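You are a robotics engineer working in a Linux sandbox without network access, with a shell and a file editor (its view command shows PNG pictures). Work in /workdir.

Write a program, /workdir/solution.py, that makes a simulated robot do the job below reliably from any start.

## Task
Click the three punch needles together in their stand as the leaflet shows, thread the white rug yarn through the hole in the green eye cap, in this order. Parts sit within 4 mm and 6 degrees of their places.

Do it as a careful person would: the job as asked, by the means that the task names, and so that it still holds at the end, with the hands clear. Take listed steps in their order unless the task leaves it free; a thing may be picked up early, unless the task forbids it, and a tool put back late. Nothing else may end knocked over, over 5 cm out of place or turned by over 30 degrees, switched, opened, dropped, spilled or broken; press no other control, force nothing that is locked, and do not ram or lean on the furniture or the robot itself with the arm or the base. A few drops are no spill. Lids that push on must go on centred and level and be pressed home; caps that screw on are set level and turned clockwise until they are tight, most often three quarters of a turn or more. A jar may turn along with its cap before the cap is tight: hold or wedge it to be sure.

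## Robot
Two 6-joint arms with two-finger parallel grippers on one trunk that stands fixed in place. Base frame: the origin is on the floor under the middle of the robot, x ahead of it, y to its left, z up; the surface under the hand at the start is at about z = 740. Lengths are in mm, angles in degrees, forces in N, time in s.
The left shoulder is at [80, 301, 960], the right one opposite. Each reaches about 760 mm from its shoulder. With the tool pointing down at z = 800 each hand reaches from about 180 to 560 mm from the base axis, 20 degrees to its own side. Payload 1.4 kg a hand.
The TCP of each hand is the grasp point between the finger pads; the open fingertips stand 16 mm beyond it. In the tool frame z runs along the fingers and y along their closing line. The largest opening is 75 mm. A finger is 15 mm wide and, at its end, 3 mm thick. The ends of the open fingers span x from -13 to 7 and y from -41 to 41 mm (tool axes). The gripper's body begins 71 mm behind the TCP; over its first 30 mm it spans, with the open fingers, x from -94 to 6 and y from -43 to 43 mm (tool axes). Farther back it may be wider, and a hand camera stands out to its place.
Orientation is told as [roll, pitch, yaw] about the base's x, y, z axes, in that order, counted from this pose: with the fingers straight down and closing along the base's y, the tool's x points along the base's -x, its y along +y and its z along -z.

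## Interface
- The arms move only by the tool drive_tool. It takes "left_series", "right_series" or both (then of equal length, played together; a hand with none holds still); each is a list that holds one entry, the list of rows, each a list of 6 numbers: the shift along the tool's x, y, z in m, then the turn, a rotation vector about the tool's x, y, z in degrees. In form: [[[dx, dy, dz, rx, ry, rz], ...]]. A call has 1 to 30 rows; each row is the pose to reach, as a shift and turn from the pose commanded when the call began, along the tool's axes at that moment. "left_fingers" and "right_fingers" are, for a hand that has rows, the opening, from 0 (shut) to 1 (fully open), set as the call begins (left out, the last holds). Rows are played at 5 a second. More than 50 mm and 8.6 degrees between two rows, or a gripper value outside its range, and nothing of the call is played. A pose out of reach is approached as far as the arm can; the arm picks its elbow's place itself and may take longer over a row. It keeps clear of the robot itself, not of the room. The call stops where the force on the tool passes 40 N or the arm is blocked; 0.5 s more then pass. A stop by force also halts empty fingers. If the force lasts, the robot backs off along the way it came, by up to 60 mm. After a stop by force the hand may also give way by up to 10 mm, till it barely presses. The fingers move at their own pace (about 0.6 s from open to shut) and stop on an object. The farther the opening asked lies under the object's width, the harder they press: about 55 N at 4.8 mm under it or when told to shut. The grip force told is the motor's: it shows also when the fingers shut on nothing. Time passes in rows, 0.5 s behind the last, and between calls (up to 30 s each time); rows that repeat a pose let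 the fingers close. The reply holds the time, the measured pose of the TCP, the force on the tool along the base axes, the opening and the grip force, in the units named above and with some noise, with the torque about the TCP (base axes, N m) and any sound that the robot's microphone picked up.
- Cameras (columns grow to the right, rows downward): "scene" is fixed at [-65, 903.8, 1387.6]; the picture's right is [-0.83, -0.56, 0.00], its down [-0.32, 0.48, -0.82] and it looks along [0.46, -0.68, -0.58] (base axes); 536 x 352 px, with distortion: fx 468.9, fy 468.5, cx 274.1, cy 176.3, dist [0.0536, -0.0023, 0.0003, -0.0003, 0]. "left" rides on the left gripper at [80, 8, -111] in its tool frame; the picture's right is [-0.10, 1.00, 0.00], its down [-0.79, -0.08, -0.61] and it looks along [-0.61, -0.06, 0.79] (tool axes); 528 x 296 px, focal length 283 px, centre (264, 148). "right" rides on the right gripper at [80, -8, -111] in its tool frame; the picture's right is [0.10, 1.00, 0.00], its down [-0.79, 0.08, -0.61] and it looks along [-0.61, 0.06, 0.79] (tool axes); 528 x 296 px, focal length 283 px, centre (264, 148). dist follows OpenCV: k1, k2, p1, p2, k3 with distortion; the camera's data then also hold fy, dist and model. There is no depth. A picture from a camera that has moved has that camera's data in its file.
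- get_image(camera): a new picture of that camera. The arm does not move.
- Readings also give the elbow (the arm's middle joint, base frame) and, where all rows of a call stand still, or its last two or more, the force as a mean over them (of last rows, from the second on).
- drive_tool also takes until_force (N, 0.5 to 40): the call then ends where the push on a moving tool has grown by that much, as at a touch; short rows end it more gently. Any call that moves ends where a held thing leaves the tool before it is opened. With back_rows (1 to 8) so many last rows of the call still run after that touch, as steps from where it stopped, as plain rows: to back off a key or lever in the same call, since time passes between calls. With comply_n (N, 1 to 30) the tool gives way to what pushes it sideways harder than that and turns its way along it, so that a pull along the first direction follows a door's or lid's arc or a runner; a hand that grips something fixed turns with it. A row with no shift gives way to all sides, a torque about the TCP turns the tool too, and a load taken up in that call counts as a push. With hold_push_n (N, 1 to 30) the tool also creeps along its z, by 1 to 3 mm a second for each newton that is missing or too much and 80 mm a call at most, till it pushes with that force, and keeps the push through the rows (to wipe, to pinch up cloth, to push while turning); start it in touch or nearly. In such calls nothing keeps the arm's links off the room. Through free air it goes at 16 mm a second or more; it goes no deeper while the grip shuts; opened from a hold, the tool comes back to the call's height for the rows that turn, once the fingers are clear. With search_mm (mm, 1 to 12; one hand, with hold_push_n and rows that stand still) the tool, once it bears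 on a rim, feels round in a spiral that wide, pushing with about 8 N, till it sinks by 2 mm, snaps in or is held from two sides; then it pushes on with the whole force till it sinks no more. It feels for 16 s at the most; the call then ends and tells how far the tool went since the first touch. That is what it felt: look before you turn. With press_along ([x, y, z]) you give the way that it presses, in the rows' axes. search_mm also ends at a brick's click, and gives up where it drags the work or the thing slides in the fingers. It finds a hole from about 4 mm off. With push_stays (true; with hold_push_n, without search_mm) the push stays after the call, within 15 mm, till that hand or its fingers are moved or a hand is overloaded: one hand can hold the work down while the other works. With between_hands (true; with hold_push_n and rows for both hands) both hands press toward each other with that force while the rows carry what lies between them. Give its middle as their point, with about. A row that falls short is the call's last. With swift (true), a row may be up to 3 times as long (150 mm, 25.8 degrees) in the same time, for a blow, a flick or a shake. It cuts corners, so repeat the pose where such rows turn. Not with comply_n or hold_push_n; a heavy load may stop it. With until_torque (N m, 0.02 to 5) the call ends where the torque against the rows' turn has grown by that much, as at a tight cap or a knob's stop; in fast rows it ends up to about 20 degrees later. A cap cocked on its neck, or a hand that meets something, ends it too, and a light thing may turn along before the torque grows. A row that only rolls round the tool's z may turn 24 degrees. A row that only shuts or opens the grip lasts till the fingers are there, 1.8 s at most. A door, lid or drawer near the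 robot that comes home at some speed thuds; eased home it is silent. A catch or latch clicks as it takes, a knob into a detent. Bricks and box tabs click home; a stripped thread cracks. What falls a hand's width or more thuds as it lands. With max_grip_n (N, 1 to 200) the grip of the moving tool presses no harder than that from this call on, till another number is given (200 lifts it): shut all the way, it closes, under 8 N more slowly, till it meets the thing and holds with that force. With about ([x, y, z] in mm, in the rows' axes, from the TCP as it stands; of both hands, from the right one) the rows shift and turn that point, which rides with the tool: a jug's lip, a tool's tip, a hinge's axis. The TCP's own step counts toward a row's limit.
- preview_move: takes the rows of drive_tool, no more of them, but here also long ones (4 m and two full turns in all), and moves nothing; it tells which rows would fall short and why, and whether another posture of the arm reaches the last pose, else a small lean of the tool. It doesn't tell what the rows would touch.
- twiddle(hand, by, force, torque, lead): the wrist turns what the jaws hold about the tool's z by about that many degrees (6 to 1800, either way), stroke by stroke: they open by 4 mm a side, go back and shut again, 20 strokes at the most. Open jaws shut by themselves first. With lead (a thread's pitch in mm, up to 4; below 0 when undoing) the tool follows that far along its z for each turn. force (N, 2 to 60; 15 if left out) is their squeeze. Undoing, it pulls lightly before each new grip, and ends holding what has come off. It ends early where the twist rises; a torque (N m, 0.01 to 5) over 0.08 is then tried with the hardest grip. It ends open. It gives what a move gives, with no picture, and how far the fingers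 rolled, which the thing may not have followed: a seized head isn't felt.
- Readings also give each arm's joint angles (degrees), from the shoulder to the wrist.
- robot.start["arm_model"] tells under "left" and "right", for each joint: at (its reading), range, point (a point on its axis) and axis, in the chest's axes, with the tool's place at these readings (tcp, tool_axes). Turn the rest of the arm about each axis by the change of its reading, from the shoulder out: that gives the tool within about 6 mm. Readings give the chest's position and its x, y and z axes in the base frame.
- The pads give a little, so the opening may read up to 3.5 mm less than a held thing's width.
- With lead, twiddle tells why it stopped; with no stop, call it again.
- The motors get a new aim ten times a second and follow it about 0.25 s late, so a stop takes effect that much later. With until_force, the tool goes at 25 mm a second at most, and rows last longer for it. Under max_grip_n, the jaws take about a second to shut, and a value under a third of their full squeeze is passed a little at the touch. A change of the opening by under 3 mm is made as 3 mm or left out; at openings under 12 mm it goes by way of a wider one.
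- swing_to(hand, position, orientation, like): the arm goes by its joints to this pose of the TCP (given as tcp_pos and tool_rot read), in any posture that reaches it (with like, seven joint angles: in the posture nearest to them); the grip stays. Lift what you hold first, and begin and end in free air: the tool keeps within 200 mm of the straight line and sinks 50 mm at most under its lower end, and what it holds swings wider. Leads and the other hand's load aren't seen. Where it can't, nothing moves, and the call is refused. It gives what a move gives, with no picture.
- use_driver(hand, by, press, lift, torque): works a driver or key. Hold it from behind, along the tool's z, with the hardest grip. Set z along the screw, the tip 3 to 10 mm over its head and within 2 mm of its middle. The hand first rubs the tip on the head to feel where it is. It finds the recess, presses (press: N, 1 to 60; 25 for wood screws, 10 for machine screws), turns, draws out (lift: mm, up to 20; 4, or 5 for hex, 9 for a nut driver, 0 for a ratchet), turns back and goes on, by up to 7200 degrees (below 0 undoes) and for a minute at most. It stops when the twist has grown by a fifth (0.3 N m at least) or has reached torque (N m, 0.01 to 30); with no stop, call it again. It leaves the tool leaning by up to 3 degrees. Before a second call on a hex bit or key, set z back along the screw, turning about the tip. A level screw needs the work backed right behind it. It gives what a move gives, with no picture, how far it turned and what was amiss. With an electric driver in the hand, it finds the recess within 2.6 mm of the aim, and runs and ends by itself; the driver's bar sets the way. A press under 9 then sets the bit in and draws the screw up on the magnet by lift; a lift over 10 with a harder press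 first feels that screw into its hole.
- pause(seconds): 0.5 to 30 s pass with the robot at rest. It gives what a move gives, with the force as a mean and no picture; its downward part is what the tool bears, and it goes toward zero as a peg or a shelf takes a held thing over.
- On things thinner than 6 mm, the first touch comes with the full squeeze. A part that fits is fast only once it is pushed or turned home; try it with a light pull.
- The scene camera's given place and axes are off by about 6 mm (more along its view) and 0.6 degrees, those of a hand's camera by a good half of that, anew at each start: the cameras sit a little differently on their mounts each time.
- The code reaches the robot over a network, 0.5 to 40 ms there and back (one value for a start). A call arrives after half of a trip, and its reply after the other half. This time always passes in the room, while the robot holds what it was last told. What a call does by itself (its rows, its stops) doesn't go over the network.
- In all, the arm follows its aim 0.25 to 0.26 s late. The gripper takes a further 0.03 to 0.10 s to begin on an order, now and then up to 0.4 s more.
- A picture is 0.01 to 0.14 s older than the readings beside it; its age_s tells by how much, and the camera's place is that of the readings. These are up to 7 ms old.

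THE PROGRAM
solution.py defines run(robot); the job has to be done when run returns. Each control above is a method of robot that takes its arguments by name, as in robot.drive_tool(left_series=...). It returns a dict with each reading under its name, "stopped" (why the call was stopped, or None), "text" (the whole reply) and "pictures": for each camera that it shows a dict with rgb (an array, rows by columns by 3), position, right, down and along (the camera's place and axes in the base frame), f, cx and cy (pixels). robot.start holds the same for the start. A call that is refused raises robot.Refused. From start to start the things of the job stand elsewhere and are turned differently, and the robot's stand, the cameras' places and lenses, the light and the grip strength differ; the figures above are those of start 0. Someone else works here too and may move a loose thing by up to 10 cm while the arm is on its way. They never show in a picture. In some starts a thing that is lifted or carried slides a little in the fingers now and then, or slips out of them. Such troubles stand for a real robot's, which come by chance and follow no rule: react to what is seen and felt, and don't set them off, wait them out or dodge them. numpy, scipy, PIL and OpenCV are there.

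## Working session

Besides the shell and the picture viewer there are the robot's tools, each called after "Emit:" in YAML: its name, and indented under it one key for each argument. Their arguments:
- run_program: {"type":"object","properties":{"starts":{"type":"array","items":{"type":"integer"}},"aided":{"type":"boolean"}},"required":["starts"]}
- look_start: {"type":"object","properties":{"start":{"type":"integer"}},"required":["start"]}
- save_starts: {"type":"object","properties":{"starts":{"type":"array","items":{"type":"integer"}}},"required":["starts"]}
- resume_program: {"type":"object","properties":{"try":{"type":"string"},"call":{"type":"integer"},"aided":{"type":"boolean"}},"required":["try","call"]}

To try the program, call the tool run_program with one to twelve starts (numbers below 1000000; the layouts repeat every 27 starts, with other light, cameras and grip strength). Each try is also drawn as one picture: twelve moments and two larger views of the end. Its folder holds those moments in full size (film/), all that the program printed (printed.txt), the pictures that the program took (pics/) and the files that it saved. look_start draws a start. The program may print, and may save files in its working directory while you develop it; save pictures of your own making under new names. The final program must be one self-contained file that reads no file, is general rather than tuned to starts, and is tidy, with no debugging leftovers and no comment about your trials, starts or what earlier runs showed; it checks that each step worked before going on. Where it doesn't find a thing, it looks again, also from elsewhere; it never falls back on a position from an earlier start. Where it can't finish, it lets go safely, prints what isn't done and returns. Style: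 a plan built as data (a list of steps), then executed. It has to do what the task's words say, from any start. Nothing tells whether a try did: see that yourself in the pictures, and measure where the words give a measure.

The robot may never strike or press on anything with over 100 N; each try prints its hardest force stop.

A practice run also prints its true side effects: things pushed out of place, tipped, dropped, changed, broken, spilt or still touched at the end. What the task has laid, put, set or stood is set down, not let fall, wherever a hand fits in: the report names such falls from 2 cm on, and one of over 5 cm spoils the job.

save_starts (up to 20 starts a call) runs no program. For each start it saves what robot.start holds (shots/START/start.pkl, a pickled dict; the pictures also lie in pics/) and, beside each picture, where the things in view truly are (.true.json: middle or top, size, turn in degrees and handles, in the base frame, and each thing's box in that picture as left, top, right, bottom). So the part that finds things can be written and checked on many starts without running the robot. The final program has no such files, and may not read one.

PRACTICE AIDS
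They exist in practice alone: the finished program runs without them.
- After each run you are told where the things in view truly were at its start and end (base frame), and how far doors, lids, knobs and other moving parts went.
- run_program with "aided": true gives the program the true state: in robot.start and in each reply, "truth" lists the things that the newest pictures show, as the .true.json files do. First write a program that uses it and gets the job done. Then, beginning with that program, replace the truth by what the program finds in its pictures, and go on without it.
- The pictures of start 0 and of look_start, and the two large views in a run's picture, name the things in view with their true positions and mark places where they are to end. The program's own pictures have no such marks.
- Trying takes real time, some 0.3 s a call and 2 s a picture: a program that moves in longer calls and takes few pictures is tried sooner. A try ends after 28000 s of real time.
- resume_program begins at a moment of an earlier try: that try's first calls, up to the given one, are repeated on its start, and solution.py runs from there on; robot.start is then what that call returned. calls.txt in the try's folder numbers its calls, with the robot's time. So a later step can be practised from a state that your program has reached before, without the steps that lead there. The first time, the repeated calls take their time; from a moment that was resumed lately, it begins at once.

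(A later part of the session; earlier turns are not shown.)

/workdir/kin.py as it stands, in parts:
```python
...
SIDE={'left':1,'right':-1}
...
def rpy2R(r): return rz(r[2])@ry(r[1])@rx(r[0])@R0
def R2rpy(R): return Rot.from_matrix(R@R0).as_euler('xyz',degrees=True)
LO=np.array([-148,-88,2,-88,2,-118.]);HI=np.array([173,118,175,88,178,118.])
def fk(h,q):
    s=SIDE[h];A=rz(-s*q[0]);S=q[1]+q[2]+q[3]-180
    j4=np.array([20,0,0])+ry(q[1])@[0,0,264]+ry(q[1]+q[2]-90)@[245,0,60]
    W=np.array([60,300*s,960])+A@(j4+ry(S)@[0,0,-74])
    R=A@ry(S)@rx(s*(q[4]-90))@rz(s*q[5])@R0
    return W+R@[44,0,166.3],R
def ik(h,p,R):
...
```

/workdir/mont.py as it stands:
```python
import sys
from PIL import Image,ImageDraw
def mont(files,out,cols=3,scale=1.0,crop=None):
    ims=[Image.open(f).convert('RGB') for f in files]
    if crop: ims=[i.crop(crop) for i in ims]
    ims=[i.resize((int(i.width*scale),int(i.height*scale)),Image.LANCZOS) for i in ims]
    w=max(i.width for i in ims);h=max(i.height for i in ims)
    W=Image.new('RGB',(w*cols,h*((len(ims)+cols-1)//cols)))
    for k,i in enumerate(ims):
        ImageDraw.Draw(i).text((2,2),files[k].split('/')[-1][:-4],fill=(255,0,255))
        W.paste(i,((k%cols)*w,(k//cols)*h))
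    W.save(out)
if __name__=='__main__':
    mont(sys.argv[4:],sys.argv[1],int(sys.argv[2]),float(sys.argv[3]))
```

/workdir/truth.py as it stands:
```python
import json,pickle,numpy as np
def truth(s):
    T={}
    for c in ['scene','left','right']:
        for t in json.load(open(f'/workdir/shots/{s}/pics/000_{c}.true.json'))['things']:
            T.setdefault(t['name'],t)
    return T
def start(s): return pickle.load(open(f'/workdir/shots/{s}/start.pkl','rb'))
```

View /workdir/v/m.png

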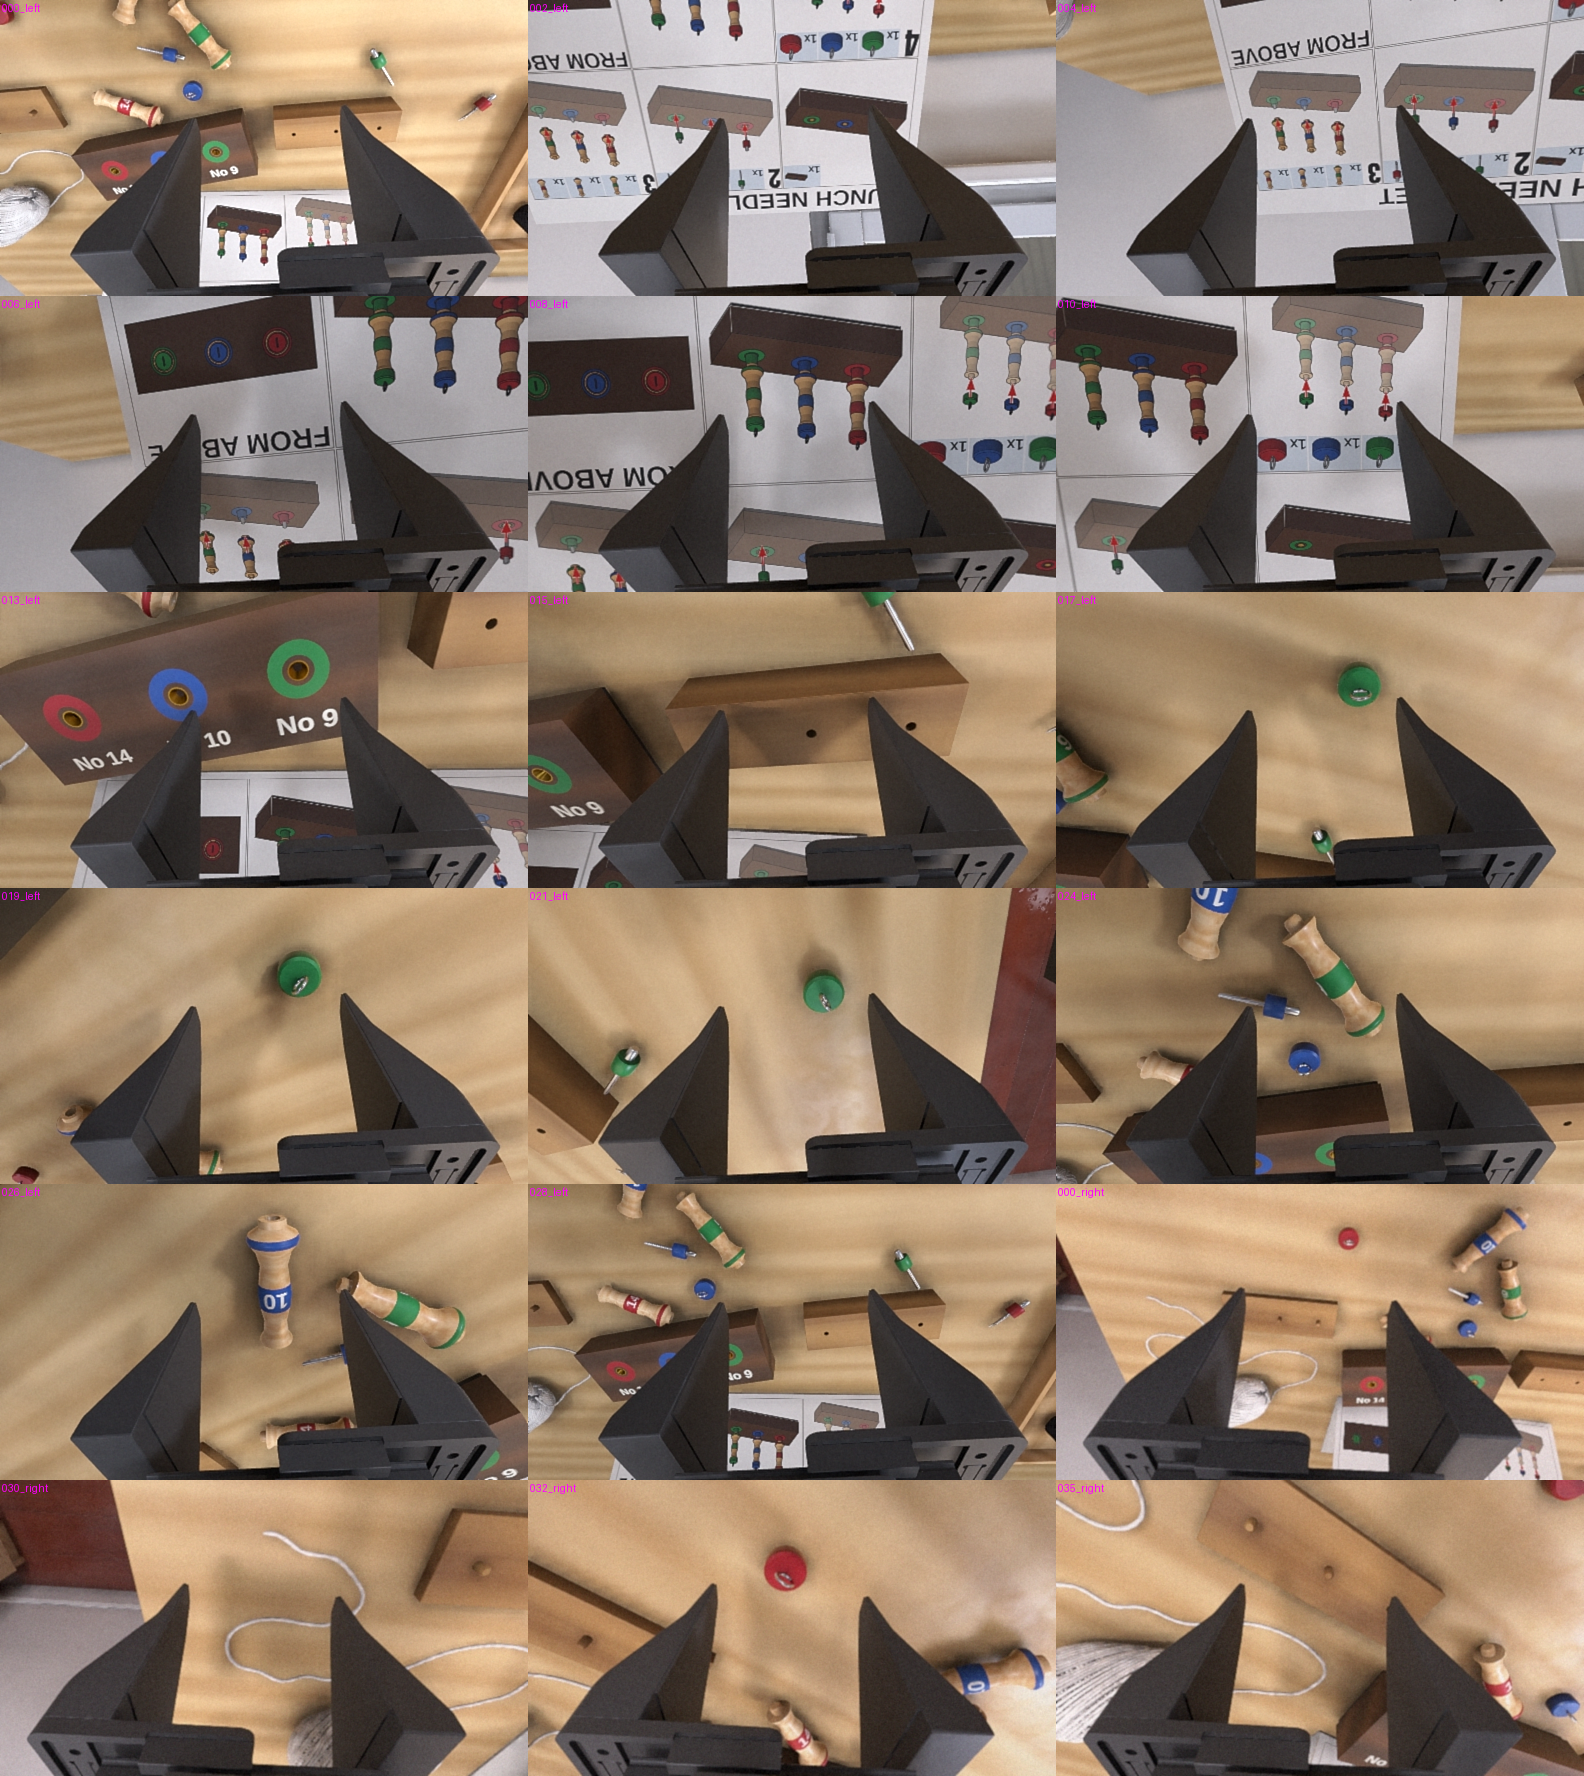

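```bash
cd /workdir; python3 -c "
from PIL import Image
P='runs/004_start0/pics/'
def c(n,b,s,rot=True):
    i=Image.open(P+n+'.png').crop(b); i=i.resize((i.width*s,i.height*s),Image.BICUBIC); return i.rotate(180) if rot else i
W=Image.new('RGB',(1600,1300))
W.paste(c('006_left',(110,0,330,110),4),(0,0))
W.paste(c('008_left',(175,0,385,160),3),(900,0))
W.paste(c('010_left',(190,0,380,180),4),(0,480))
W.paste(c('002_left',(0,70,270,200),3),(780,480))
W.paste(c('004_left',(180,50,500,200),2),(780,900))
W.save('v/a.png')
W=Image.new('RGB',(1600,1100))
W.paste(c('017_left',(272,65,332,125),6),(0,0))
W.paste(c('019_left',(270,58,330,118),6),(360,0))
W.paste(c('021_left',(265,75,325,135),6),(720,0))
W.paste(c('013_left',(258,38,338,118),5),(1100,0))
W.paste(c('024_left',(150,10,340,200),4),(0,360))
W.paste(c('026_left',(230,20,400,180),4),(780,400))
W.save('v/b.png')
"
```

```text
(no output)
```

View /workdir/v/a.png

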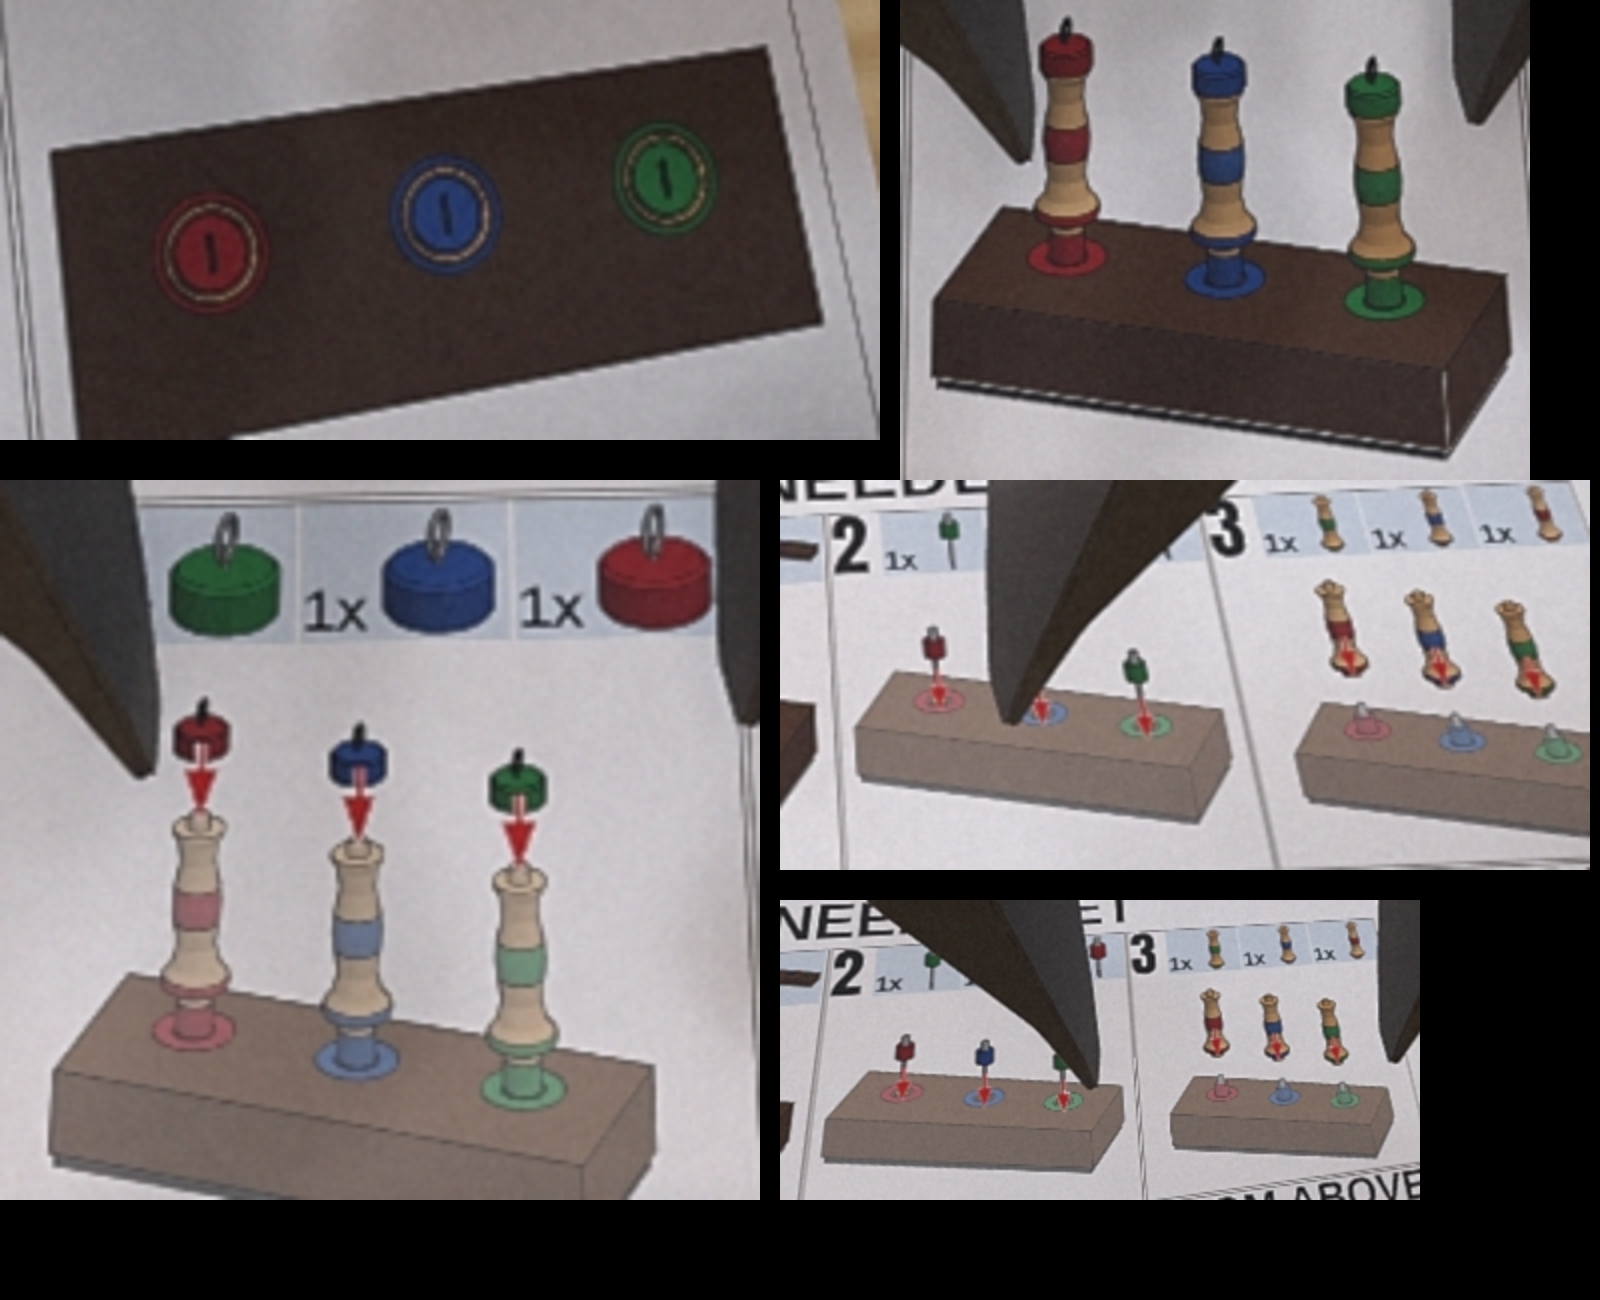

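View /workdir/v/b.png

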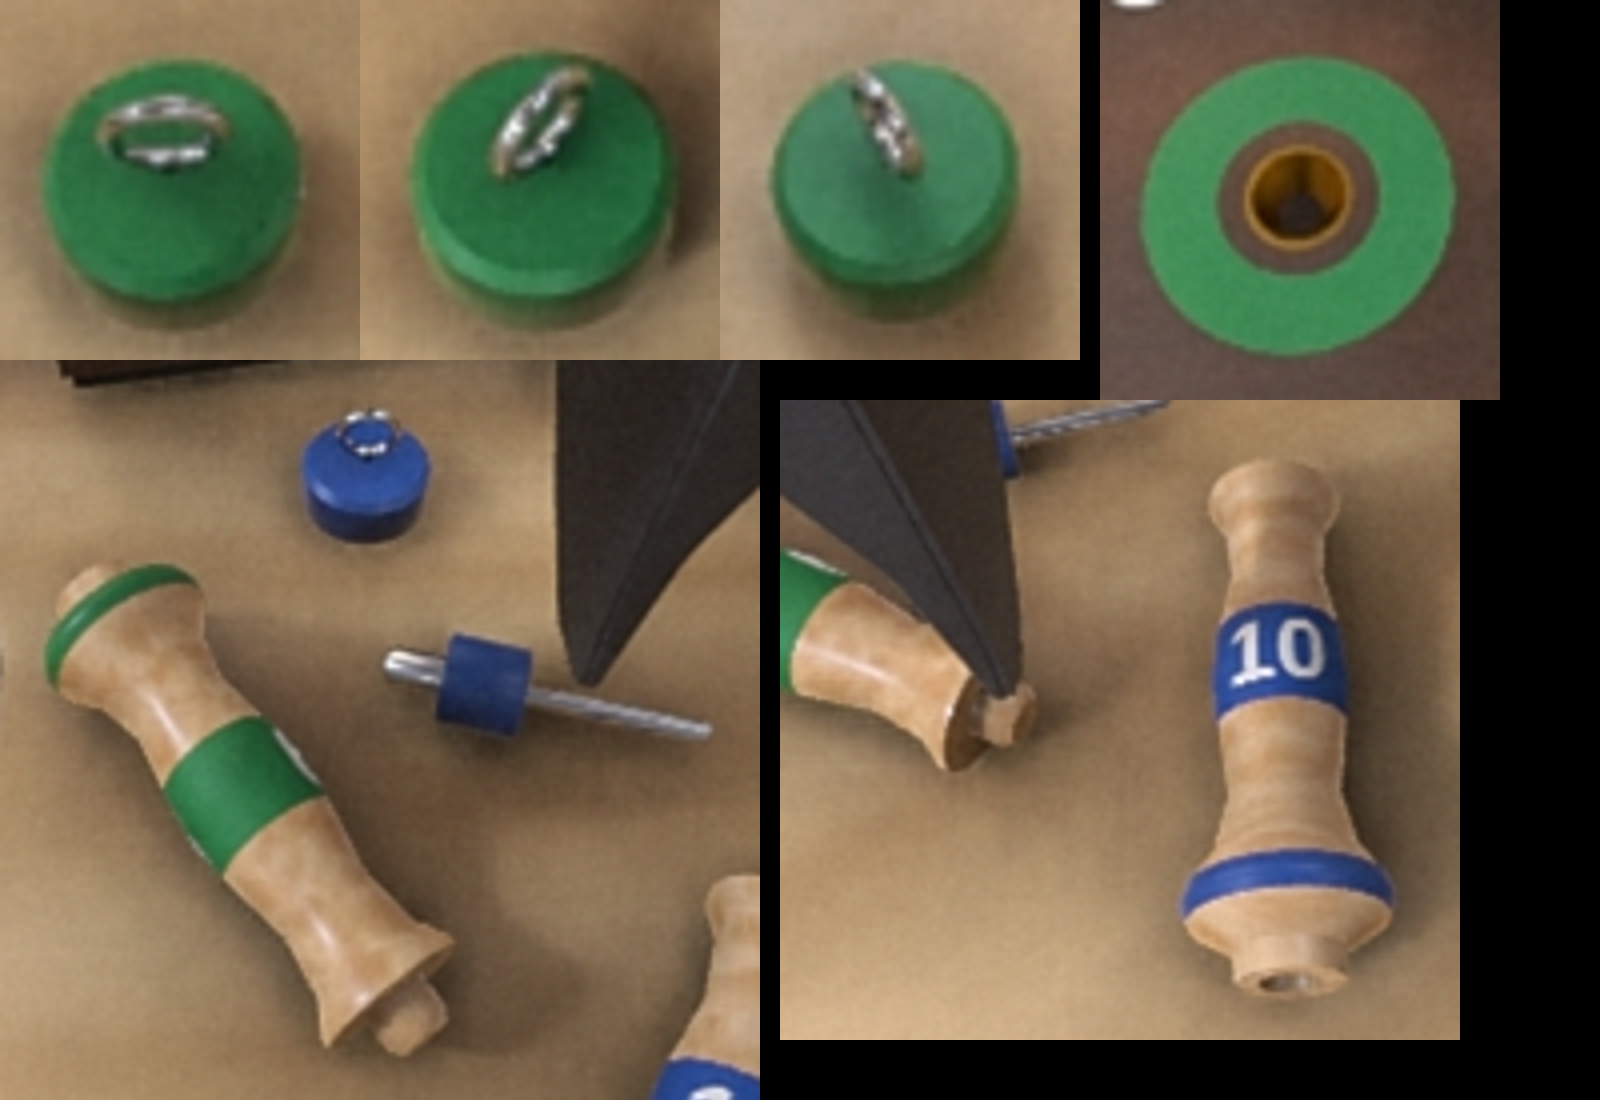

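```bash
cd /workdir
cat > solution.py <<'E'
import numpy as np, os, sys, pickle, time
sys.path.insert(0,'/workdir')
from kin import *
MOUNT={}
def run(robot):
    log=[]
    cmd={}
    def swing(h,q):
        p,R=fk(h,q); cmd[h]=(p,R)
        return robot.swing_to(hand=h,position=[float(x) for x in p],orientation=[float(x) for x in R2rpy(R)])
    def step(qs,n=1):
        kw={}
        for h,q in qs.items():
            p,R=fk(h,q);p0,R0_=cmd[h]
            row=list(R0_.T@(p-p0)/1000)+list(Rot.from_matrix(R0_.T@R).as_rotvec(degrees=True))
            kw[h+'_series']=[[[float(x) for x in row]]*n];cmd[h]=(p,R)
        r=robot.drive_tool(**kw)
        log.append(({h:q.copy() for h,q in qs.items()},{k:v for k,v in r.items() if k!='pictures'},list(r.get('pictures',{}))))
        return r
    t=time.time()
    for Q in [np.array([0,20,100,55,90,0.]),np.array([-10,35,70,20,120,60.])]:
        for h in SIDE: swing(h,Q)
        for d in list(np.arange(0,3.01,.25))+list(np.arange(2.75,-3.01,-.25))+list(np.arange(-2.75,0.1,.25))+[2,0,-2,0,0,0]:
            r=step({h:Q+d*np.array([1,1,-1,1,1,1]) for h in SIDE})
    print(r['text'],time.time()-t)
    pickle.dump(log,open('log.pkl','wb'))
E
```

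```text
(no output)
```

Emit:
run_program:
  starts: [1,2]

```text
start 1: the program ran to its end; ended at 84 s after 114 calls; force stops 0; side effects: none; picture: runs/005_start1/film.png
truly, at the start (base frame, mm): needle stand middle [450.0, 218.0, 763.0], turned -7.0 degrees; red needle point middle [506.0, 464.0, 748.0], turned 131.0 degrees; blue needle point middle [653.0, 502.0, 748.0], turned 6.0 degrees; green needle point middle [425.0, 331.0, 748.0], turned 66.0 degrees; red needle handle middle [442.0, -5.0, 753.0], turned -88.0 degrees; red eye cap middle [371.0, 445.0, 753.0], turned -154.0 degrees; blue needle handle middle [707.0, 165.0, 753.0], turned 87.0 degrees; blue eye cap middle [675.0, 244.0, 753.0], turned -30.0 degrees; green needle handle middle [431.0, 66.0, 753.0], turned -24.0 degrees; green eye cap middle [417.0, 433.0, 753.0], turned 177.0 degrees; white rug yarn middle [657.0, -64.0, 742.0]; handle rest middle [531.0, 0.0, 750.0], turned -90.0 degrees
truly, at the end (base frame, mm): needle stand middle [450.0, 218.0, 763.0], turned -7.0 degrees; red needle point middle [506.0, 464.0, 748.0], turned 131.0 degrees; blue needle point middle [653.0, 502.0, 748.0], turned 6.0 degrees; green needle point middle [425.0, 331.0, 748.0], turned 66.0 degrees; red needle handle middle [442.0, -5.0, 753.0], turned -88.0 degrees; red eye cap middle [371.0, 445.0, 753.0], turned -154.0 degrees; blue needle handle middle [707.0, 165.0, 753.0], turned 87.0 degrees; blue eye cap middle [675.0, 244.0, 753.0], turned -30.0 degrees; green needle handle middle [431.0, 66.0, 753.0], turned -24.0 degrees; green eye cap middle [417.0, 433.0, 753.0], turned 177.0 degrees; white rug yarn middle [657.0, -64.0, 742.0]; point block middle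 [614.0, 413.0, 760.0], turned -94.0 degrees; needle leaflet middle [861.0, 275.0, 873.0], turned -97.0 degrees
time: 83.9
left_tcp_pos: [646.0, 456.0, 1023.9]
left_tool_rot: [-49.4, -41.4, 105.3]
left_ft_force: [-2.5, -0.2, -0.3]
left_mean force: [-3.48, 0.17, -0.21]
left_ft_torque: [-0.01, -0.01, -0.06]
left_finger_gap: 74.9
left_grasp_force: 0.1
left_joint angles: [-10.2, 34.2, 0.0, 70.1, 19.9, 119.7, 59.4]
left_elbow: [225.9, 330.0, 1178.0]
right_tcp_pos: [645.6, -455.4, 1019.2]
right_tool_rot: [48.7, -41.2, -104.8]
right_ft_force: [-3.7, 0.3, -0.9]
right_mean force: [-3.99, 0.13, -1.52]
right_ft_torque: [-0.02, 0.01, 0.06]
right_finger_gap: 74.9
right_grasp_force: 0.1
right_joint angles: [-10.2, 34.5, 0.0, 70.3, 20.0, 119.6, 59.6]
right_elbow: [227.1, -330.0, 1178.0]
left joints allow a turn about the tool's z of: [180.0, -50.0]
right joints allow a turn about the tool's z of: [50.0, -180.0]
chest position: [0.2, 0.1, 959.9]
chest axes: [[1.0, 0.0, 0.0], [0.0, 1.0, 0.0], [0.0, 0.0, 1.0]] 43.06863474845886

start 2: the program ran to its end; ended at 84 s after 114 calls; force stops 0; side effects: none; picture: runs/005_start2/film.png
truly, at the start (base frame, mm): needle stand middle [460.0, 79.0, 763.0], turned -1.0 degrees; red needle point middle [567.0, 187.0, 748.0], turned -150.0 degrees; blue needle point middle [594.0, 211.0, 748.0], turned 149.0 degrees; green needle point middle [652.0, 135.0, 748.0], turned 105.0 degrees; red needle handle middle [463.0, -75.0, 753.0], turned 180.0 degrees; red eye cap middle [509.0, 267.0, 753.0], turned 21.0 degrees; blue needle handle middle [647.0, 43.0, 753.0], turned 60.0 degrees; blue eye cap middle [447.0, 410.0, 753.0], turned 101.0 degrees; green needle handle middle [438.0, -164.0, 753.0], turned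 -40.0 degrees; green eye cap middle [419.0, 291.0, 753.0], turned 167.0 degrees; white rug yarn middle [625.0, -180.0, 742.0]; handle rest middle [531.0, -100.0, 750.0], turned -90.0 degrees; point block middle [581.0, 355.0, 760.0], turned -90.0 degrees
truly, at the end (base frame, mm): needle stand middle [460.0, 79.0, 763.0], turned -1.0 degrees; red needle point middle [567.0, 187.0, 748.0], turned -150.0 degrees; blue needle point middle [594.0, 211.0, 748.0], turned 149.0 degrees; green needle point middle [652.0, 135.0, 748.0], turned 105.0 degrees; red eye cap middle [509.0, 267.0, 753.0], turned 21.0 degrees; blue needle handle middle [647.0, 43.0, 753.0], turned 60.0 degrees; blue eye cap middle [447.0, 410.0, 753.0], turned 101.0 degrees; green needle handle middle [438.0, -164.0, 753.0], turned -40.0 degrees; green eye cap middle [419.0, 291.0, 753.0], turned 167.0 degrees; white rug yarn middle [625.0, -180.0, 742.0]; point block middle [581.0, 355.0, 760.0], turned -90.0 degrees; red yarn cone middle [706.0, 705.0, 789.0], turned -90.0 degrees; black yarn cone middle [796.0, 705.0, 789.0], turned -90.0 degrees; project tray middle [716.0, 755.0, 767.0], turned -90.0 degrees; needle leaflet middle [844.0, 151.0, 873.0], turned -85.0 degrees; yellow yarn cone middle [706.0, 805.0, 789.0], turned -90.0 degrees
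time: 83.5
left_tcp_pos: [645.8, 456.3, 1022.1]
left_tool_rot: [-49.2, -41.3, 105.5]
left_ft_force: [-2.5, -0.6, -1.1]
left_mean force: [-3.78, -0.01, -0.97]
left_ft_torque: [0.04, 0.0, -0.05]
left_finger_gap: 75.0
left_grasp_force: 0.0
left_joint angles: [-10.2, 34.5, 0.0, 70.0, 20.1, 120.0, 59.8]
left_elbow: [226.8, 330.1, 1178.2]
right_tcp_pos: [645.0, -456.5, 1019.9]
right_tool_rot: [48.9, -41.0, -105.0]
right_ft_force: [-4.6, 0.0, -1.1]
right_mean force: [-4.28, 0.08, -1.17]
right_ft_torque: [0.01, 0.0, 0.03]
right_finger_gap: 75.0
right_grasp_force: 0.0
right_joint angles: [-10.4, 34.3, 0.0, 70.5, 19.9, 119.4, 59.7]
right_elbow: [226.0, -330.0, 1177.9]
left joints allow a turn about the tool's z of: [180.0, -50.0]
right joints allow a turn about the tool's z of: [50.0, -180.0]
chest position: [-0.0, -0.0, 959.9]
chest axes: [[1.0, 0.0, 0.0], [0.0, 1.0, 0.0], [0.0, 0.0, 1.0]] 42.02653622627258
```

```bash
cd /workdir; python3 -c "import matplotlib" ; cat > plot.py <<'E'
import numpy as np,cv2
COL=[(200,0,0),(0,140,0),(0,0,220),(0,140,200),(180,0,180),(90,90,90),(160,160,0)]
def panel(series,title='',w=400,h=280,lines=True,xr=None,yr=None):
    im=np.full((h,w,3),255,np.uint8)
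    X=np.concatenate([np.asarray(s[0],float) for s in series]);Y=np.concatenate([np.asarray(s[1],float) for s in series])
    x0,x1=xr or (X.min(),X.max());y0,y1=yr or (Y.min(),Y.max())
    f=lambda x,y:(int(40+(x-x0)/(x1-x0+1e-9)*(w-50)),int(h-20-(y-y0)/(y1-y0+1e-9)*(h-40)))
    for t in np.linspace(0,1,5):
        y=y0+t*(y1-y0);x=x0+t*(x1-x0)
        cv2.line(im,f(x0,y),f(x1,y),(225,225,225));cv2.line(im,f(x,y0),f(x,y1),(225,225,225))
        cv2.putText(im,'%.3g'%y,(0,f(x0,y)[1]+3),0,.35,(0,0,0));cv2.putText(im,'%.3g'%x,(f(x,y0)[0]-12,h-5),0,.35,(0,0,0))
    for k,s in enumerate(series):
        P=[f(a,b) for a,b in zip(s[0],s[1])]
        for i,p in enumerate(P):
            cv2.circle(im,p,2,COL[k%7],-1)
            if lines and i: cv2.line(im,P[i-1],p,COL[k%7])
    cv2.putText(im,title,(45,12),0,.45,(0,0,0));return im
def grid(ims,cols,out):
    h=max(i.shape[0] for i in ims);w=max(i.shape[1] for i in ims)
    W=np.zeros((h*((len(ims)+cols-1)//cols),w*cols,3),np.uint8)
    for k,i in enumerate(ims): W[k//cols*h:k//cols*h+i.shape[0],k%cols*w:k%cols*w+i.shape[1]]=i
    cv2.imwrite(out,W)
E
python3 -c "
from plot import *;from kin import *;import pickle
ims=[]
L=[pickle.load(open(f'runs/005_start{s}/log.pkl','rb')) for s in (1,2)]
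print(L[0][0][2])
for half in (0,1):
  for j in range(6):
    S=[]
    for log in L:
      lg=log[half*55:(half+1)*55]
      for h in SIDE:
        c=np.array([l[0][h][j] for l in lg]);m=np.array([ik(h,l[1][h+'_tcp_pos'],rpy2R(l[1][h+'_tool_rot']))[j] for l in lg])
        S.append((c-c[0],m-c))
    ims.append(panel(S,f'pose{half} j{j+1} meas-cmd vs cmd',w=500,h=280))
grid(ims,3,'v/p.png')
"
```

```text
[]Traceback (most recent call last):
  File "<string>", line 1, in <module>
    import matplotlib
ModuleNotFoundError: No module named 'matplotlib'
```

View /workdir/v/p.png

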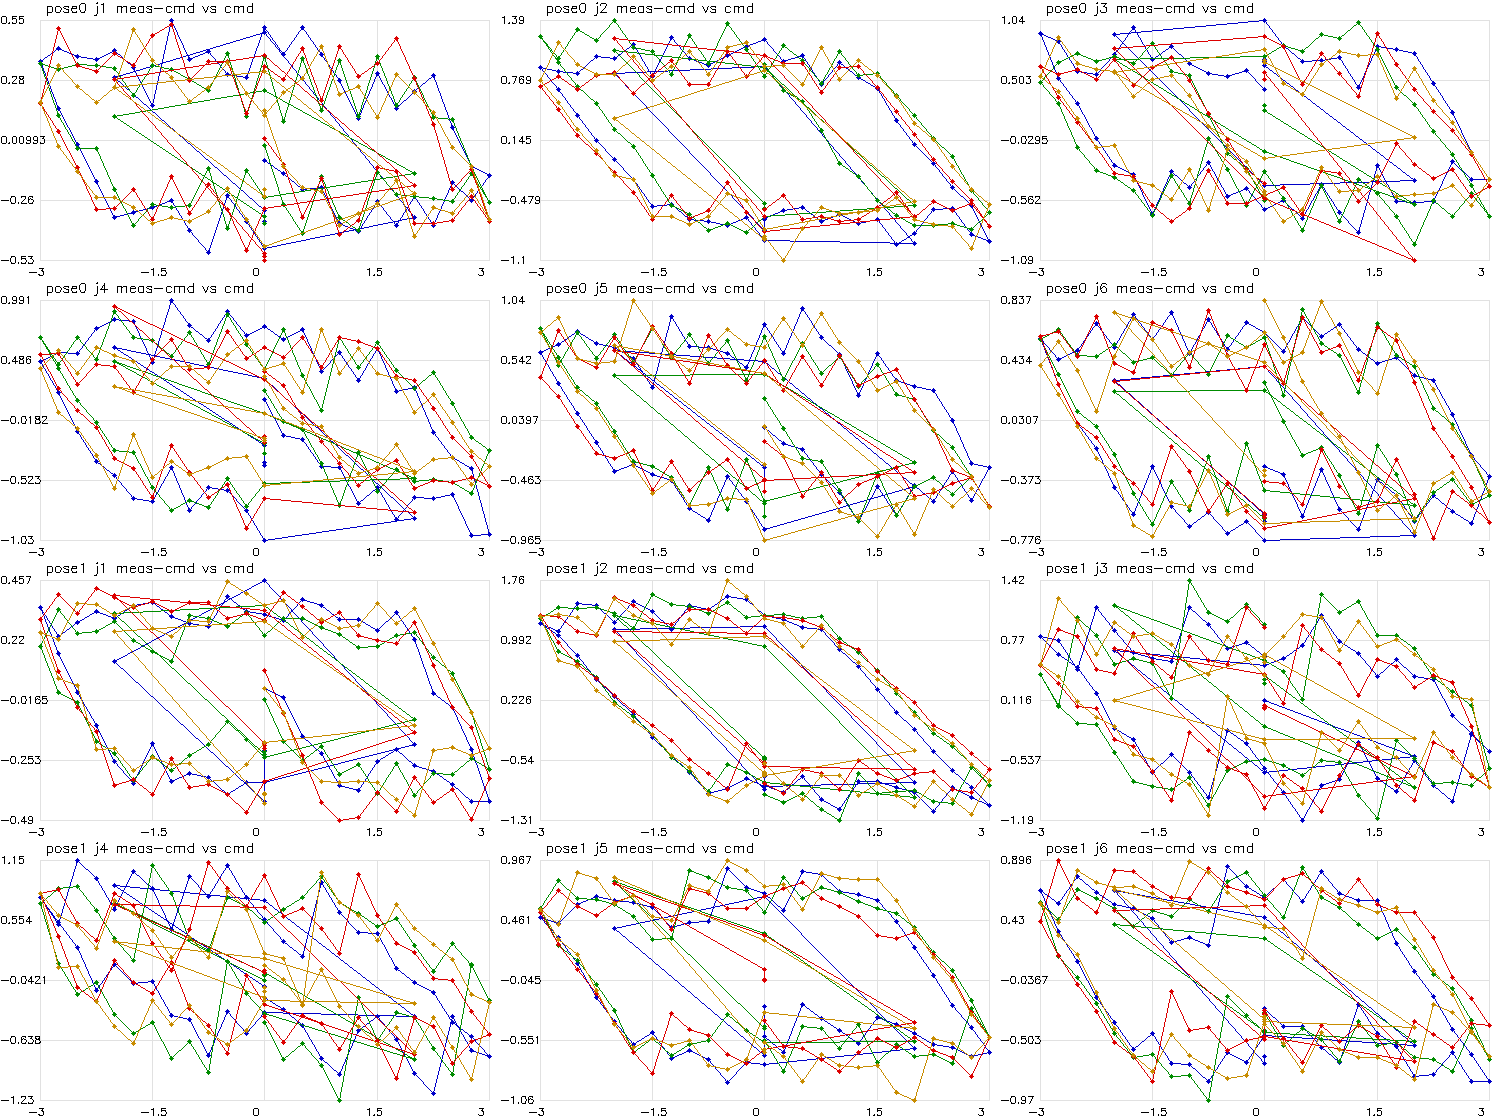

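```bash
cd /workdir; python3 -c "
from plot import *;from kin import *;import pickle
np.set_printoptions(precision=2,suppress=True,linewidth=200)
log=pickle.load(open('runs/005_start1/log.pkl','rb'))
h='left'
for l in log[14:55]:
    p,R=fk(h,l[0][h]);r=l[1]
    Rm=rpy2R(r[h+'_tool_rot'])
    print(l[0][h][0],np.array(r[h+'_tcp_pos'])-p,Rot.from_matrix(Rm@R.T).as_rotvec(degrees=True),ik(h,r[h+'_tcp_pos'],Rm)-l[0][h],np.delete(r[h+'_joint angles'],2)-l[0][h],r[h+'_ft_force'])
"
```

```text
2.5 [ 0.21 -0.35  0.65] [ 0.01 -0.39  0.  ] [ 0.07 -0.35  0.29 -0.33  0.03  0.06] [ 0.  -0.3  0.2 -0.3  0.   0.1] [-2.0, -0.3, -0.4]
2.25 [ 0.72 -1.15  0.57] [ 0.26 -0.26  0.01] [ 0.3  -0.1  -0.02 -0.12  0.29  0.3 ] [ 0.25 -0.05 -0.05 -0.15  0.25  0.25] [1.6, 0.2, 1.0]
2.0 [ 0.22 -0.66  0.59] [0.31 0.07 0.11] [ 0.23  0.1  -0.26  0.25  0.32  0.33] [ 0.2  0.1 -0.3  0.3  0.3  0.4] [4.0, -0.6, 0.1]
1.75 [ 0.52 -0.16 -0.5 ] [0.35 0.2  0.32] [ 0.15  0.35 -0.34  0.22  0.37  0.45] [ 0.15  0.35 -0.35  0.25  0.35  0.45] [5.3, -1.0, 0.8]
1.5 [ 0.53 -0.37 -0.78] [0.59 0.54 0.13] [ 0.31  0.68 -0.69  0.58  0.6   0.41] [ 0.3  0.7 -0.6  0.5  0.6  0.4] [3.6, -0.1, 1.0]
1.25 [-0.56 -0.28 -2.97] [0.23 0.78 0.41] [ 0.1   0.79 -0.31  0.31  0.24  0.5 ] [ 0.15  0.75 -0.25  0.35  0.25  0.45] [4.0, -0.7, 0.5]
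1.0 [-0.95 -0.38 -3.16] [0.57 1.02 0.43] [ 0.28  0.95 -0.45  0.55  0.59  0.67] [ 0.3  1.  -0.5  0.6  0.5  0.6] [3.2, -0.6, 0.1]
0.75 [-1.23 -0.59 -2.84] [0.7  0.86 0.25] [ 0.39  0.72 -0.23  0.39  0.73  0.59] [ 0.35  0.75 -0.25  0.45  0.75  0.55] [4.7, -0.4, 0.1]
0.5 [-1.42 -0.69 -3.13] [0.94 1.21 0.26] [ 0.52  1.02 -0.53  0.74  0.97  0.72] [ 0.5  1.  -0.5  0.7  1.   0.7] [2.3, -0.3, 0.3]
0.25 [-1.4  -0.9  -3.13] [0.57 1.15 0.14] [ 0.39  0.96 -0.46  0.66  0.6   0.49] [ 0.35  0.95 -0.45  0.65  0.55  0.45] [2.8, -1.3, -1.8]
0.0 [-1.08 -1.   -3.62] [0.8  1.3  0.16] [ 0.52  1.19 -0.65  0.77  0.84  0.62] [ 0.5  1.2 -0.7  0.8  0.8  0.6] [3.4, -0.1, -1.0]
-0.25 [-1.16 -0.8  -3.61] [0.42 1.25 0.44] [ 0.29  1.12 -0.56  0.69  0.48  0.69] [ 0.35  1.15 -0.55  0.75  0.45  0.75] [4.0, -1.1, 0.6]
-0.5 [-1.03 -0.41 -2.41] [0.55 1.21 0.25] [ 0.31  1.02 -0.72  0.9   0.6   0.51] [ 0.3  1.  -0.6  0.8  0.6  0.5] [5.9, -0.6, 0.2]
-0.75 [-1.51 -1.01 -3.11] [0.57 1.16 0.36] [ 0.41  0.92 -0.42  0.65  0.65  0.71] [ 0.35  0.95 -0.45  0.75  0.65  0.65] [2.4, -1.0, 0.0]
-1.0 [-0.78 -0.62 -2.51] [0.59 1.12 0.16] [ 0.37  0.99 -0.67  0.78  0.65  0.47] [ 0.4  1.  -0.6  0.7  0.6  0.5] [1.5, -1.3, -0.5]
-1.25 [-0.95 -1.12 -2.91] [0.81 1.38 0.29] [ 0.55  1.21 -0.85  0.99  0.91  0.75] [ 0.55  1.25 -0.85  0.95  0.85  0.65] [4.0, -0.6, 0.5]
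-1.5 [-1.51 -0.52 -3.21] [0.22 1.04 0.43] [ 0.17  0.81 -0.25  0.47  0.31  0.57] [ 0.2  0.8 -0.3  0.5  0.3  0.5] [4.2, -0.6, 0.4]
-1.75 [-1.58 -0.93 -3.61] [0.43 1.4  0.46] [ 0.34  1.13 -0.58  0.81  0.55  0.74] [ 0.35  1.15 -0.55  0.75  0.55  0.75] [3.0, -0.9, -0.8]
-2.0 [-1.44 -0.93 -2.82] [0.55 1.27 0.18] [ 0.41  0.99 -0.58  0.83  0.65  0.52] [ 0.4  1.  -0.6  0.8  0.6  0.5] [5.2, -0.5, -0.4]
-2.25 [-1.2  -0.73 -3.03] [0.56 1.23 0.38] [ 0.37  1.01 -0.57  0.75  0.68  0.68] [ 0.45  0.95 -0.55  0.65  0.75  0.75] [7.0, -1.0, 0.2]
-2.5 [-2.06 -0.43 -3.53] [0.66 1.2  0.2 ] [ 0.39  0.83 -0.22  0.54  0.78  0.5 ] [ 0.4  0.9 -0.3  0.5  0.7  0.5] [-0.3, -0.7, -0.8]
-2.75 [-1.21 -0.84 -3.04] [0.57 1.07 0.1 ] [ 0.42  0.86 -0.38  0.55  0.68  0.43] [ 0.45  0.85 -0.45  0.55  0.75  0.45] [-0.9, -0.4, -0.8]
-3.0 [-0.96 -0.84 -3.26] [0.47 1.05 0.29] [ 0.36  0.89 -0.38  0.48  0.6   0.58] [ 0.4  0.9 -0.4  0.4  0.6  0.6] [1.9, 0.2, 0.0]
-2.75 [-0.91 -0.14 -3.04] [0.27 0.77 0.16] [ 0.15  0.67 -0.14  0.21  0.34  0.27] [ 0.15  0.65 -0.05  0.15  0.35  0.25] [4.5, 0.5, 0.8]
-2.5 [-1.16  0.27 -3.03] [0.07 0.5  0.03] [-0.01  0.4   0.22 -0.11  0.09  0.01] [ 0.   0.4  0.2 -0.1  0.1  0.1] [1.2, 0.9, 0.0]
-2.25 [-1.2   0.67 -2.73] [-0.14  0.23 -0.  ] [-0.18  0.14  0.47 -0.37 -0.15 -0.16] [-0.15  0.15  0.45 -0.35 -0.15 -0.15] [1.4, -0.3, -0.8]
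-2.0 [-1.94  1.07 -2.72] [-0.34  0.17 -0.13] [-0.34 -0.06  0.74 -0.49 -0.39 -0.43] [-0.3 -0.1  0.7 -0.5 -0.4 -0.4] [-2.0, 0.6, -1.8]
-1.75 [-1.08  1.27 -1.81] [-0.26 -0.2  -0.32] [-0.32 -0.26  0.78 -0.68 -0.34 -0.6 ] [-0.35 -0.25  0.85 -0.75 -0.35 -0.65] [-2.6, 0.3, 0.4]
-1.5 [-0.81  0.68 -0.41] [-0.37 -0.46 -0.03] [-0.3  -0.54  0.8  -0.7  -0.42 -0.28] [-0.3 -0.5  0.8 -0.7 -0.4 -0.3] [-3.5, 1.2, -0.6]
-1.25 [-0.05  0.58  0.99] [-0.39 -0.52 -0.34] [-0.26 -0.52  0.44 -0.42 -0.46 -0.55] [-0.25 -0.55  0.45 -0.45 -0.45 -0.55] [-6.1, -0.1, -1.1]
-1.0 [0.22 0.78 0.69] [-0.6  -0.78 -0.36] [-0.4  -0.68  0.7  -0.78 -0.7  -0.69] [-0.4 -0.6  0.6 -0.7 -0.7 -0.7] [-2.1, 0.6, -0.6]
-0.75 [-0.41  0.99  0.99] [-0.72 -0.64 -0.17] [-0.5  -0.7   0.68 -0.59 -0.8  -0.59] [-0.45 -0.75  0.75 -0.65 -0.85 -0.55] [-4.0, 0.0, -0.5]
-0.5 [-0.23  0.69  1.19] [-0.35 -0.69 -0.53] [-0.24 -0.74  0.67 -0.61 -0.43 -0.73] [-0.3 -0.7  0.7 -0.6 -0.5 -0.8] [-3.2, -0.6, -0.7]
-0.25 [-0.36  0.7   0.19] [-0.57 -0.65 -0.35] [-0.36 -0.66  0.81 -0.78 -0.64 -0.65] [-0.35 -0.65  0.75 -0.75 -0.65 -0.65] [-3.3, 0.4, 0.1]
0.0 [-0.28  0.8   0.48] [-0.8  -0.9  -0.38] [-0.48 -0.9   1.04 -1.03 -0.88 -0.78] [-0.5 -0.9  1.  -1.  -0.9 -0.8] [-3.4, 0.6, -1.7]
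2.0 [-0.28  1.04  1.19] [-0.5  -0.83 -0.43] [-0.34 -0.93  0.91 -0.85 -0.51 -0.74] [-0.4 -0.9  0.9 -0.8 -0.5 -0.7] [-5.5, 1.2, -0.5]
0.0 [-0.08 -1.6  -3.12] [ 0.5   0.8  -0.06] [ 0.49  0.91 -0.43  0.33  0.53  0.39] [ 0.5  0.9 -0.5  0.3  0.5  0.4] [4.7, 0.2, -0.8]
-2.0 [-1.34 -0.13 -2.82] [0.55 1.07 0.08] [ 0.29  0.83 -0.39  0.59  0.62  0.3 ] [ 0.3  0.9 -0.4  0.6  0.6  0.3] [5.9, -0.3, 0.7]
0.0 [-1.58  1.2   1.78] [-0.3  -0.4  -0.33] [-0.31 -0.8   0.63 -0.23 -0.36 -0.61] [-0.3 -0.8  0.7 -0.3 -0.4 -0.7] [-5.5, 1.1, -0.7]
0.0 [-1.28  1.2   0.88] [-0.4  -0.4  -0.34] [-0.36 -0.68  0.69 -0.4  -0.46 -0.65] [-0.3 -0.7  0.6 -0.3 -0.4 -0.7] [-3.8, 0.5, -1.5]
0.0 [-1.28  1.2   0.98] [-0.4  -0.4  -0.34] [-0.36 -0.69  0.67 -0.38 -0.46 -0.65] [-0.3 -0.7  0.6 -0.3 -0.4 -0.7] [-3.7, 0.8, 0.2]
```

```bash
cd /workdir
cat > solution.py <<'E'
import numpy as np, os, sys, pickle, time
sys.path.insert(0,'/workdir')
from kin import *
def run(robot):
    log=[]
    def swing(h,p,R):
        q=ik(h,p,R)
        assert q is not None and (q>LO).all() and (q<HI).all(),(h,p,q)
        r=robot.swing_to(hand=h,position=[float(x) for x in p],orientation=[float(x) for x in R2rpy(R)])
        if r['stopped']: print(r['stopped'])
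        return r
    def pic(h,r):
        P=robot.get_image(camera=h)['pictures'][h]
        log.append((h,P,{k:v for k,v in r.items() if k!='pictures'}))
    def grip(h,g): return robot.drive_tool(**{h+'_series':[[[0,0,0,0,0,0]]*2],h+'_fingers':g})
    swing('left',[330,330,960],rpy2R([0,0,0]))
    swing('right',[400,-20,960],rpy2R([0,-62,90]))
    for yaw in (0,-45,-90,90):
        R=rpy2R([0,0,yaw]);r=swing('left',np.array([400,200,1060])+R@[44,0,166],R)
        for g in (1,0):
            r=grip('left',g);pic('right',r)
            if yaw==0: pic('left',r)
    r=grip('right',0);pic('right',r)
    for g in (0.1,0.2,0.3,0.45,0.6,0.8):
        r=grip('left',g);r=grip('right',g);pic('left',r);pic('right',r);print(g,r['left_finger_gap'],r['right_finger_gap'])
    pickle.dump(log,open('log.pkl','wb'))
E
```

```text
(no output)
```

Emit:
run_program:
  starts: [2]

```text
start 2: the program ran to its end; ended at 32 s after 50 calls; force stops 0; side effects: none; picture: runs/006_start2/film.png
truly, at the start (base frame, mm): needle stand middle [460.0, 79.0, 763.0], turned -1.0 degrees; red needle point middle [567.0, 187.0, 748.0], turned -150.0 degrees; blue needle point middle [594.0, 211.0, 748.0], turned 149.0 degrees; green needle point middle [652.0, 135.0, 748.0], turned 105.0 degrees; red needle handle middle [463.0, -75.0, 753.0], turned 180.0 degrees; red eye cap middle [509.0, 267.0, 753.0], turned 21.0 degrees; blue needle handle middle [647.0, 43.0, 753.0], turned 60.0 degrees; blue eye cap middle [447.0, 410.0, 753.0], turned 101.0 degrees; green needle handle middle [438.0, -164.0, 753.0], turned -40.0 degrees; green eye cap middle [419.0, 291.0, 753.0], turned 167.0 degrees; white rug yarn middle [625.0, -180.0, 742.0]; handle rest middle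 [531.0, -100.0, 750.0], turned -90.0 degrees; point block middle [581.0, 355.0, 760.0], turned -90.0 degrees
truly, at the end (base frame, mm): needle stand middle [460.0, 79.0, 763.0], turned -1.0 degrees; red needle point middle [567.0, 187.0, 748.0], turned -150.0 degrees; blue needle point middle [594.0, 211.0, 748.0], turned 149.0 degrees; green needle point middle [652.0, 135.0, 748.0], turned 105.0 degrees; red needle handle middle [463.0, -75.0, 753.0], turned 180.0 degrees; red eye cap middle [509.0, 267.0, 753.0], turned 21.0 degrees; blue needle handle middle [647.0, 43.0, 753.0], turned 60.0 degrees; blue eye cap middle [447.0, 410.0, 753.0], turned 101.0 degrees; green needle handle middle [438.0, -164.0, 753.0], turned -40.0 degrees; green eye cap middle [419.0, 291.0, 753.0], turned 167.0 degrees; white rug yarn middle [625.0, -180.0, 742.0]; handle rest middle [531.0, -100.0, 750.0], turned -90.0 degrees; point block middle [581.0, 355.0, 760.0], turned -90.0 degrees; rug wool skein middle [721.0, -203.0, 775.0], turned -86.0 degrees; needle leaflet middle [844.0, 151.0, 873.0], turned -85.0 degrees
0.1 8.0 8.0
0.2 15.0 15.0
0.3 22.0 22.0
0.45 34.0 34.0
0.6 45.0 45.0
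0.8 60.0 60.0
```

```bash
cd /workdir; python3 mont.py v/m.png 3 1 $(ls runs/006_start2/pics/*.png | grep -v 000_ | head -15)
```

```text
(no output)
```

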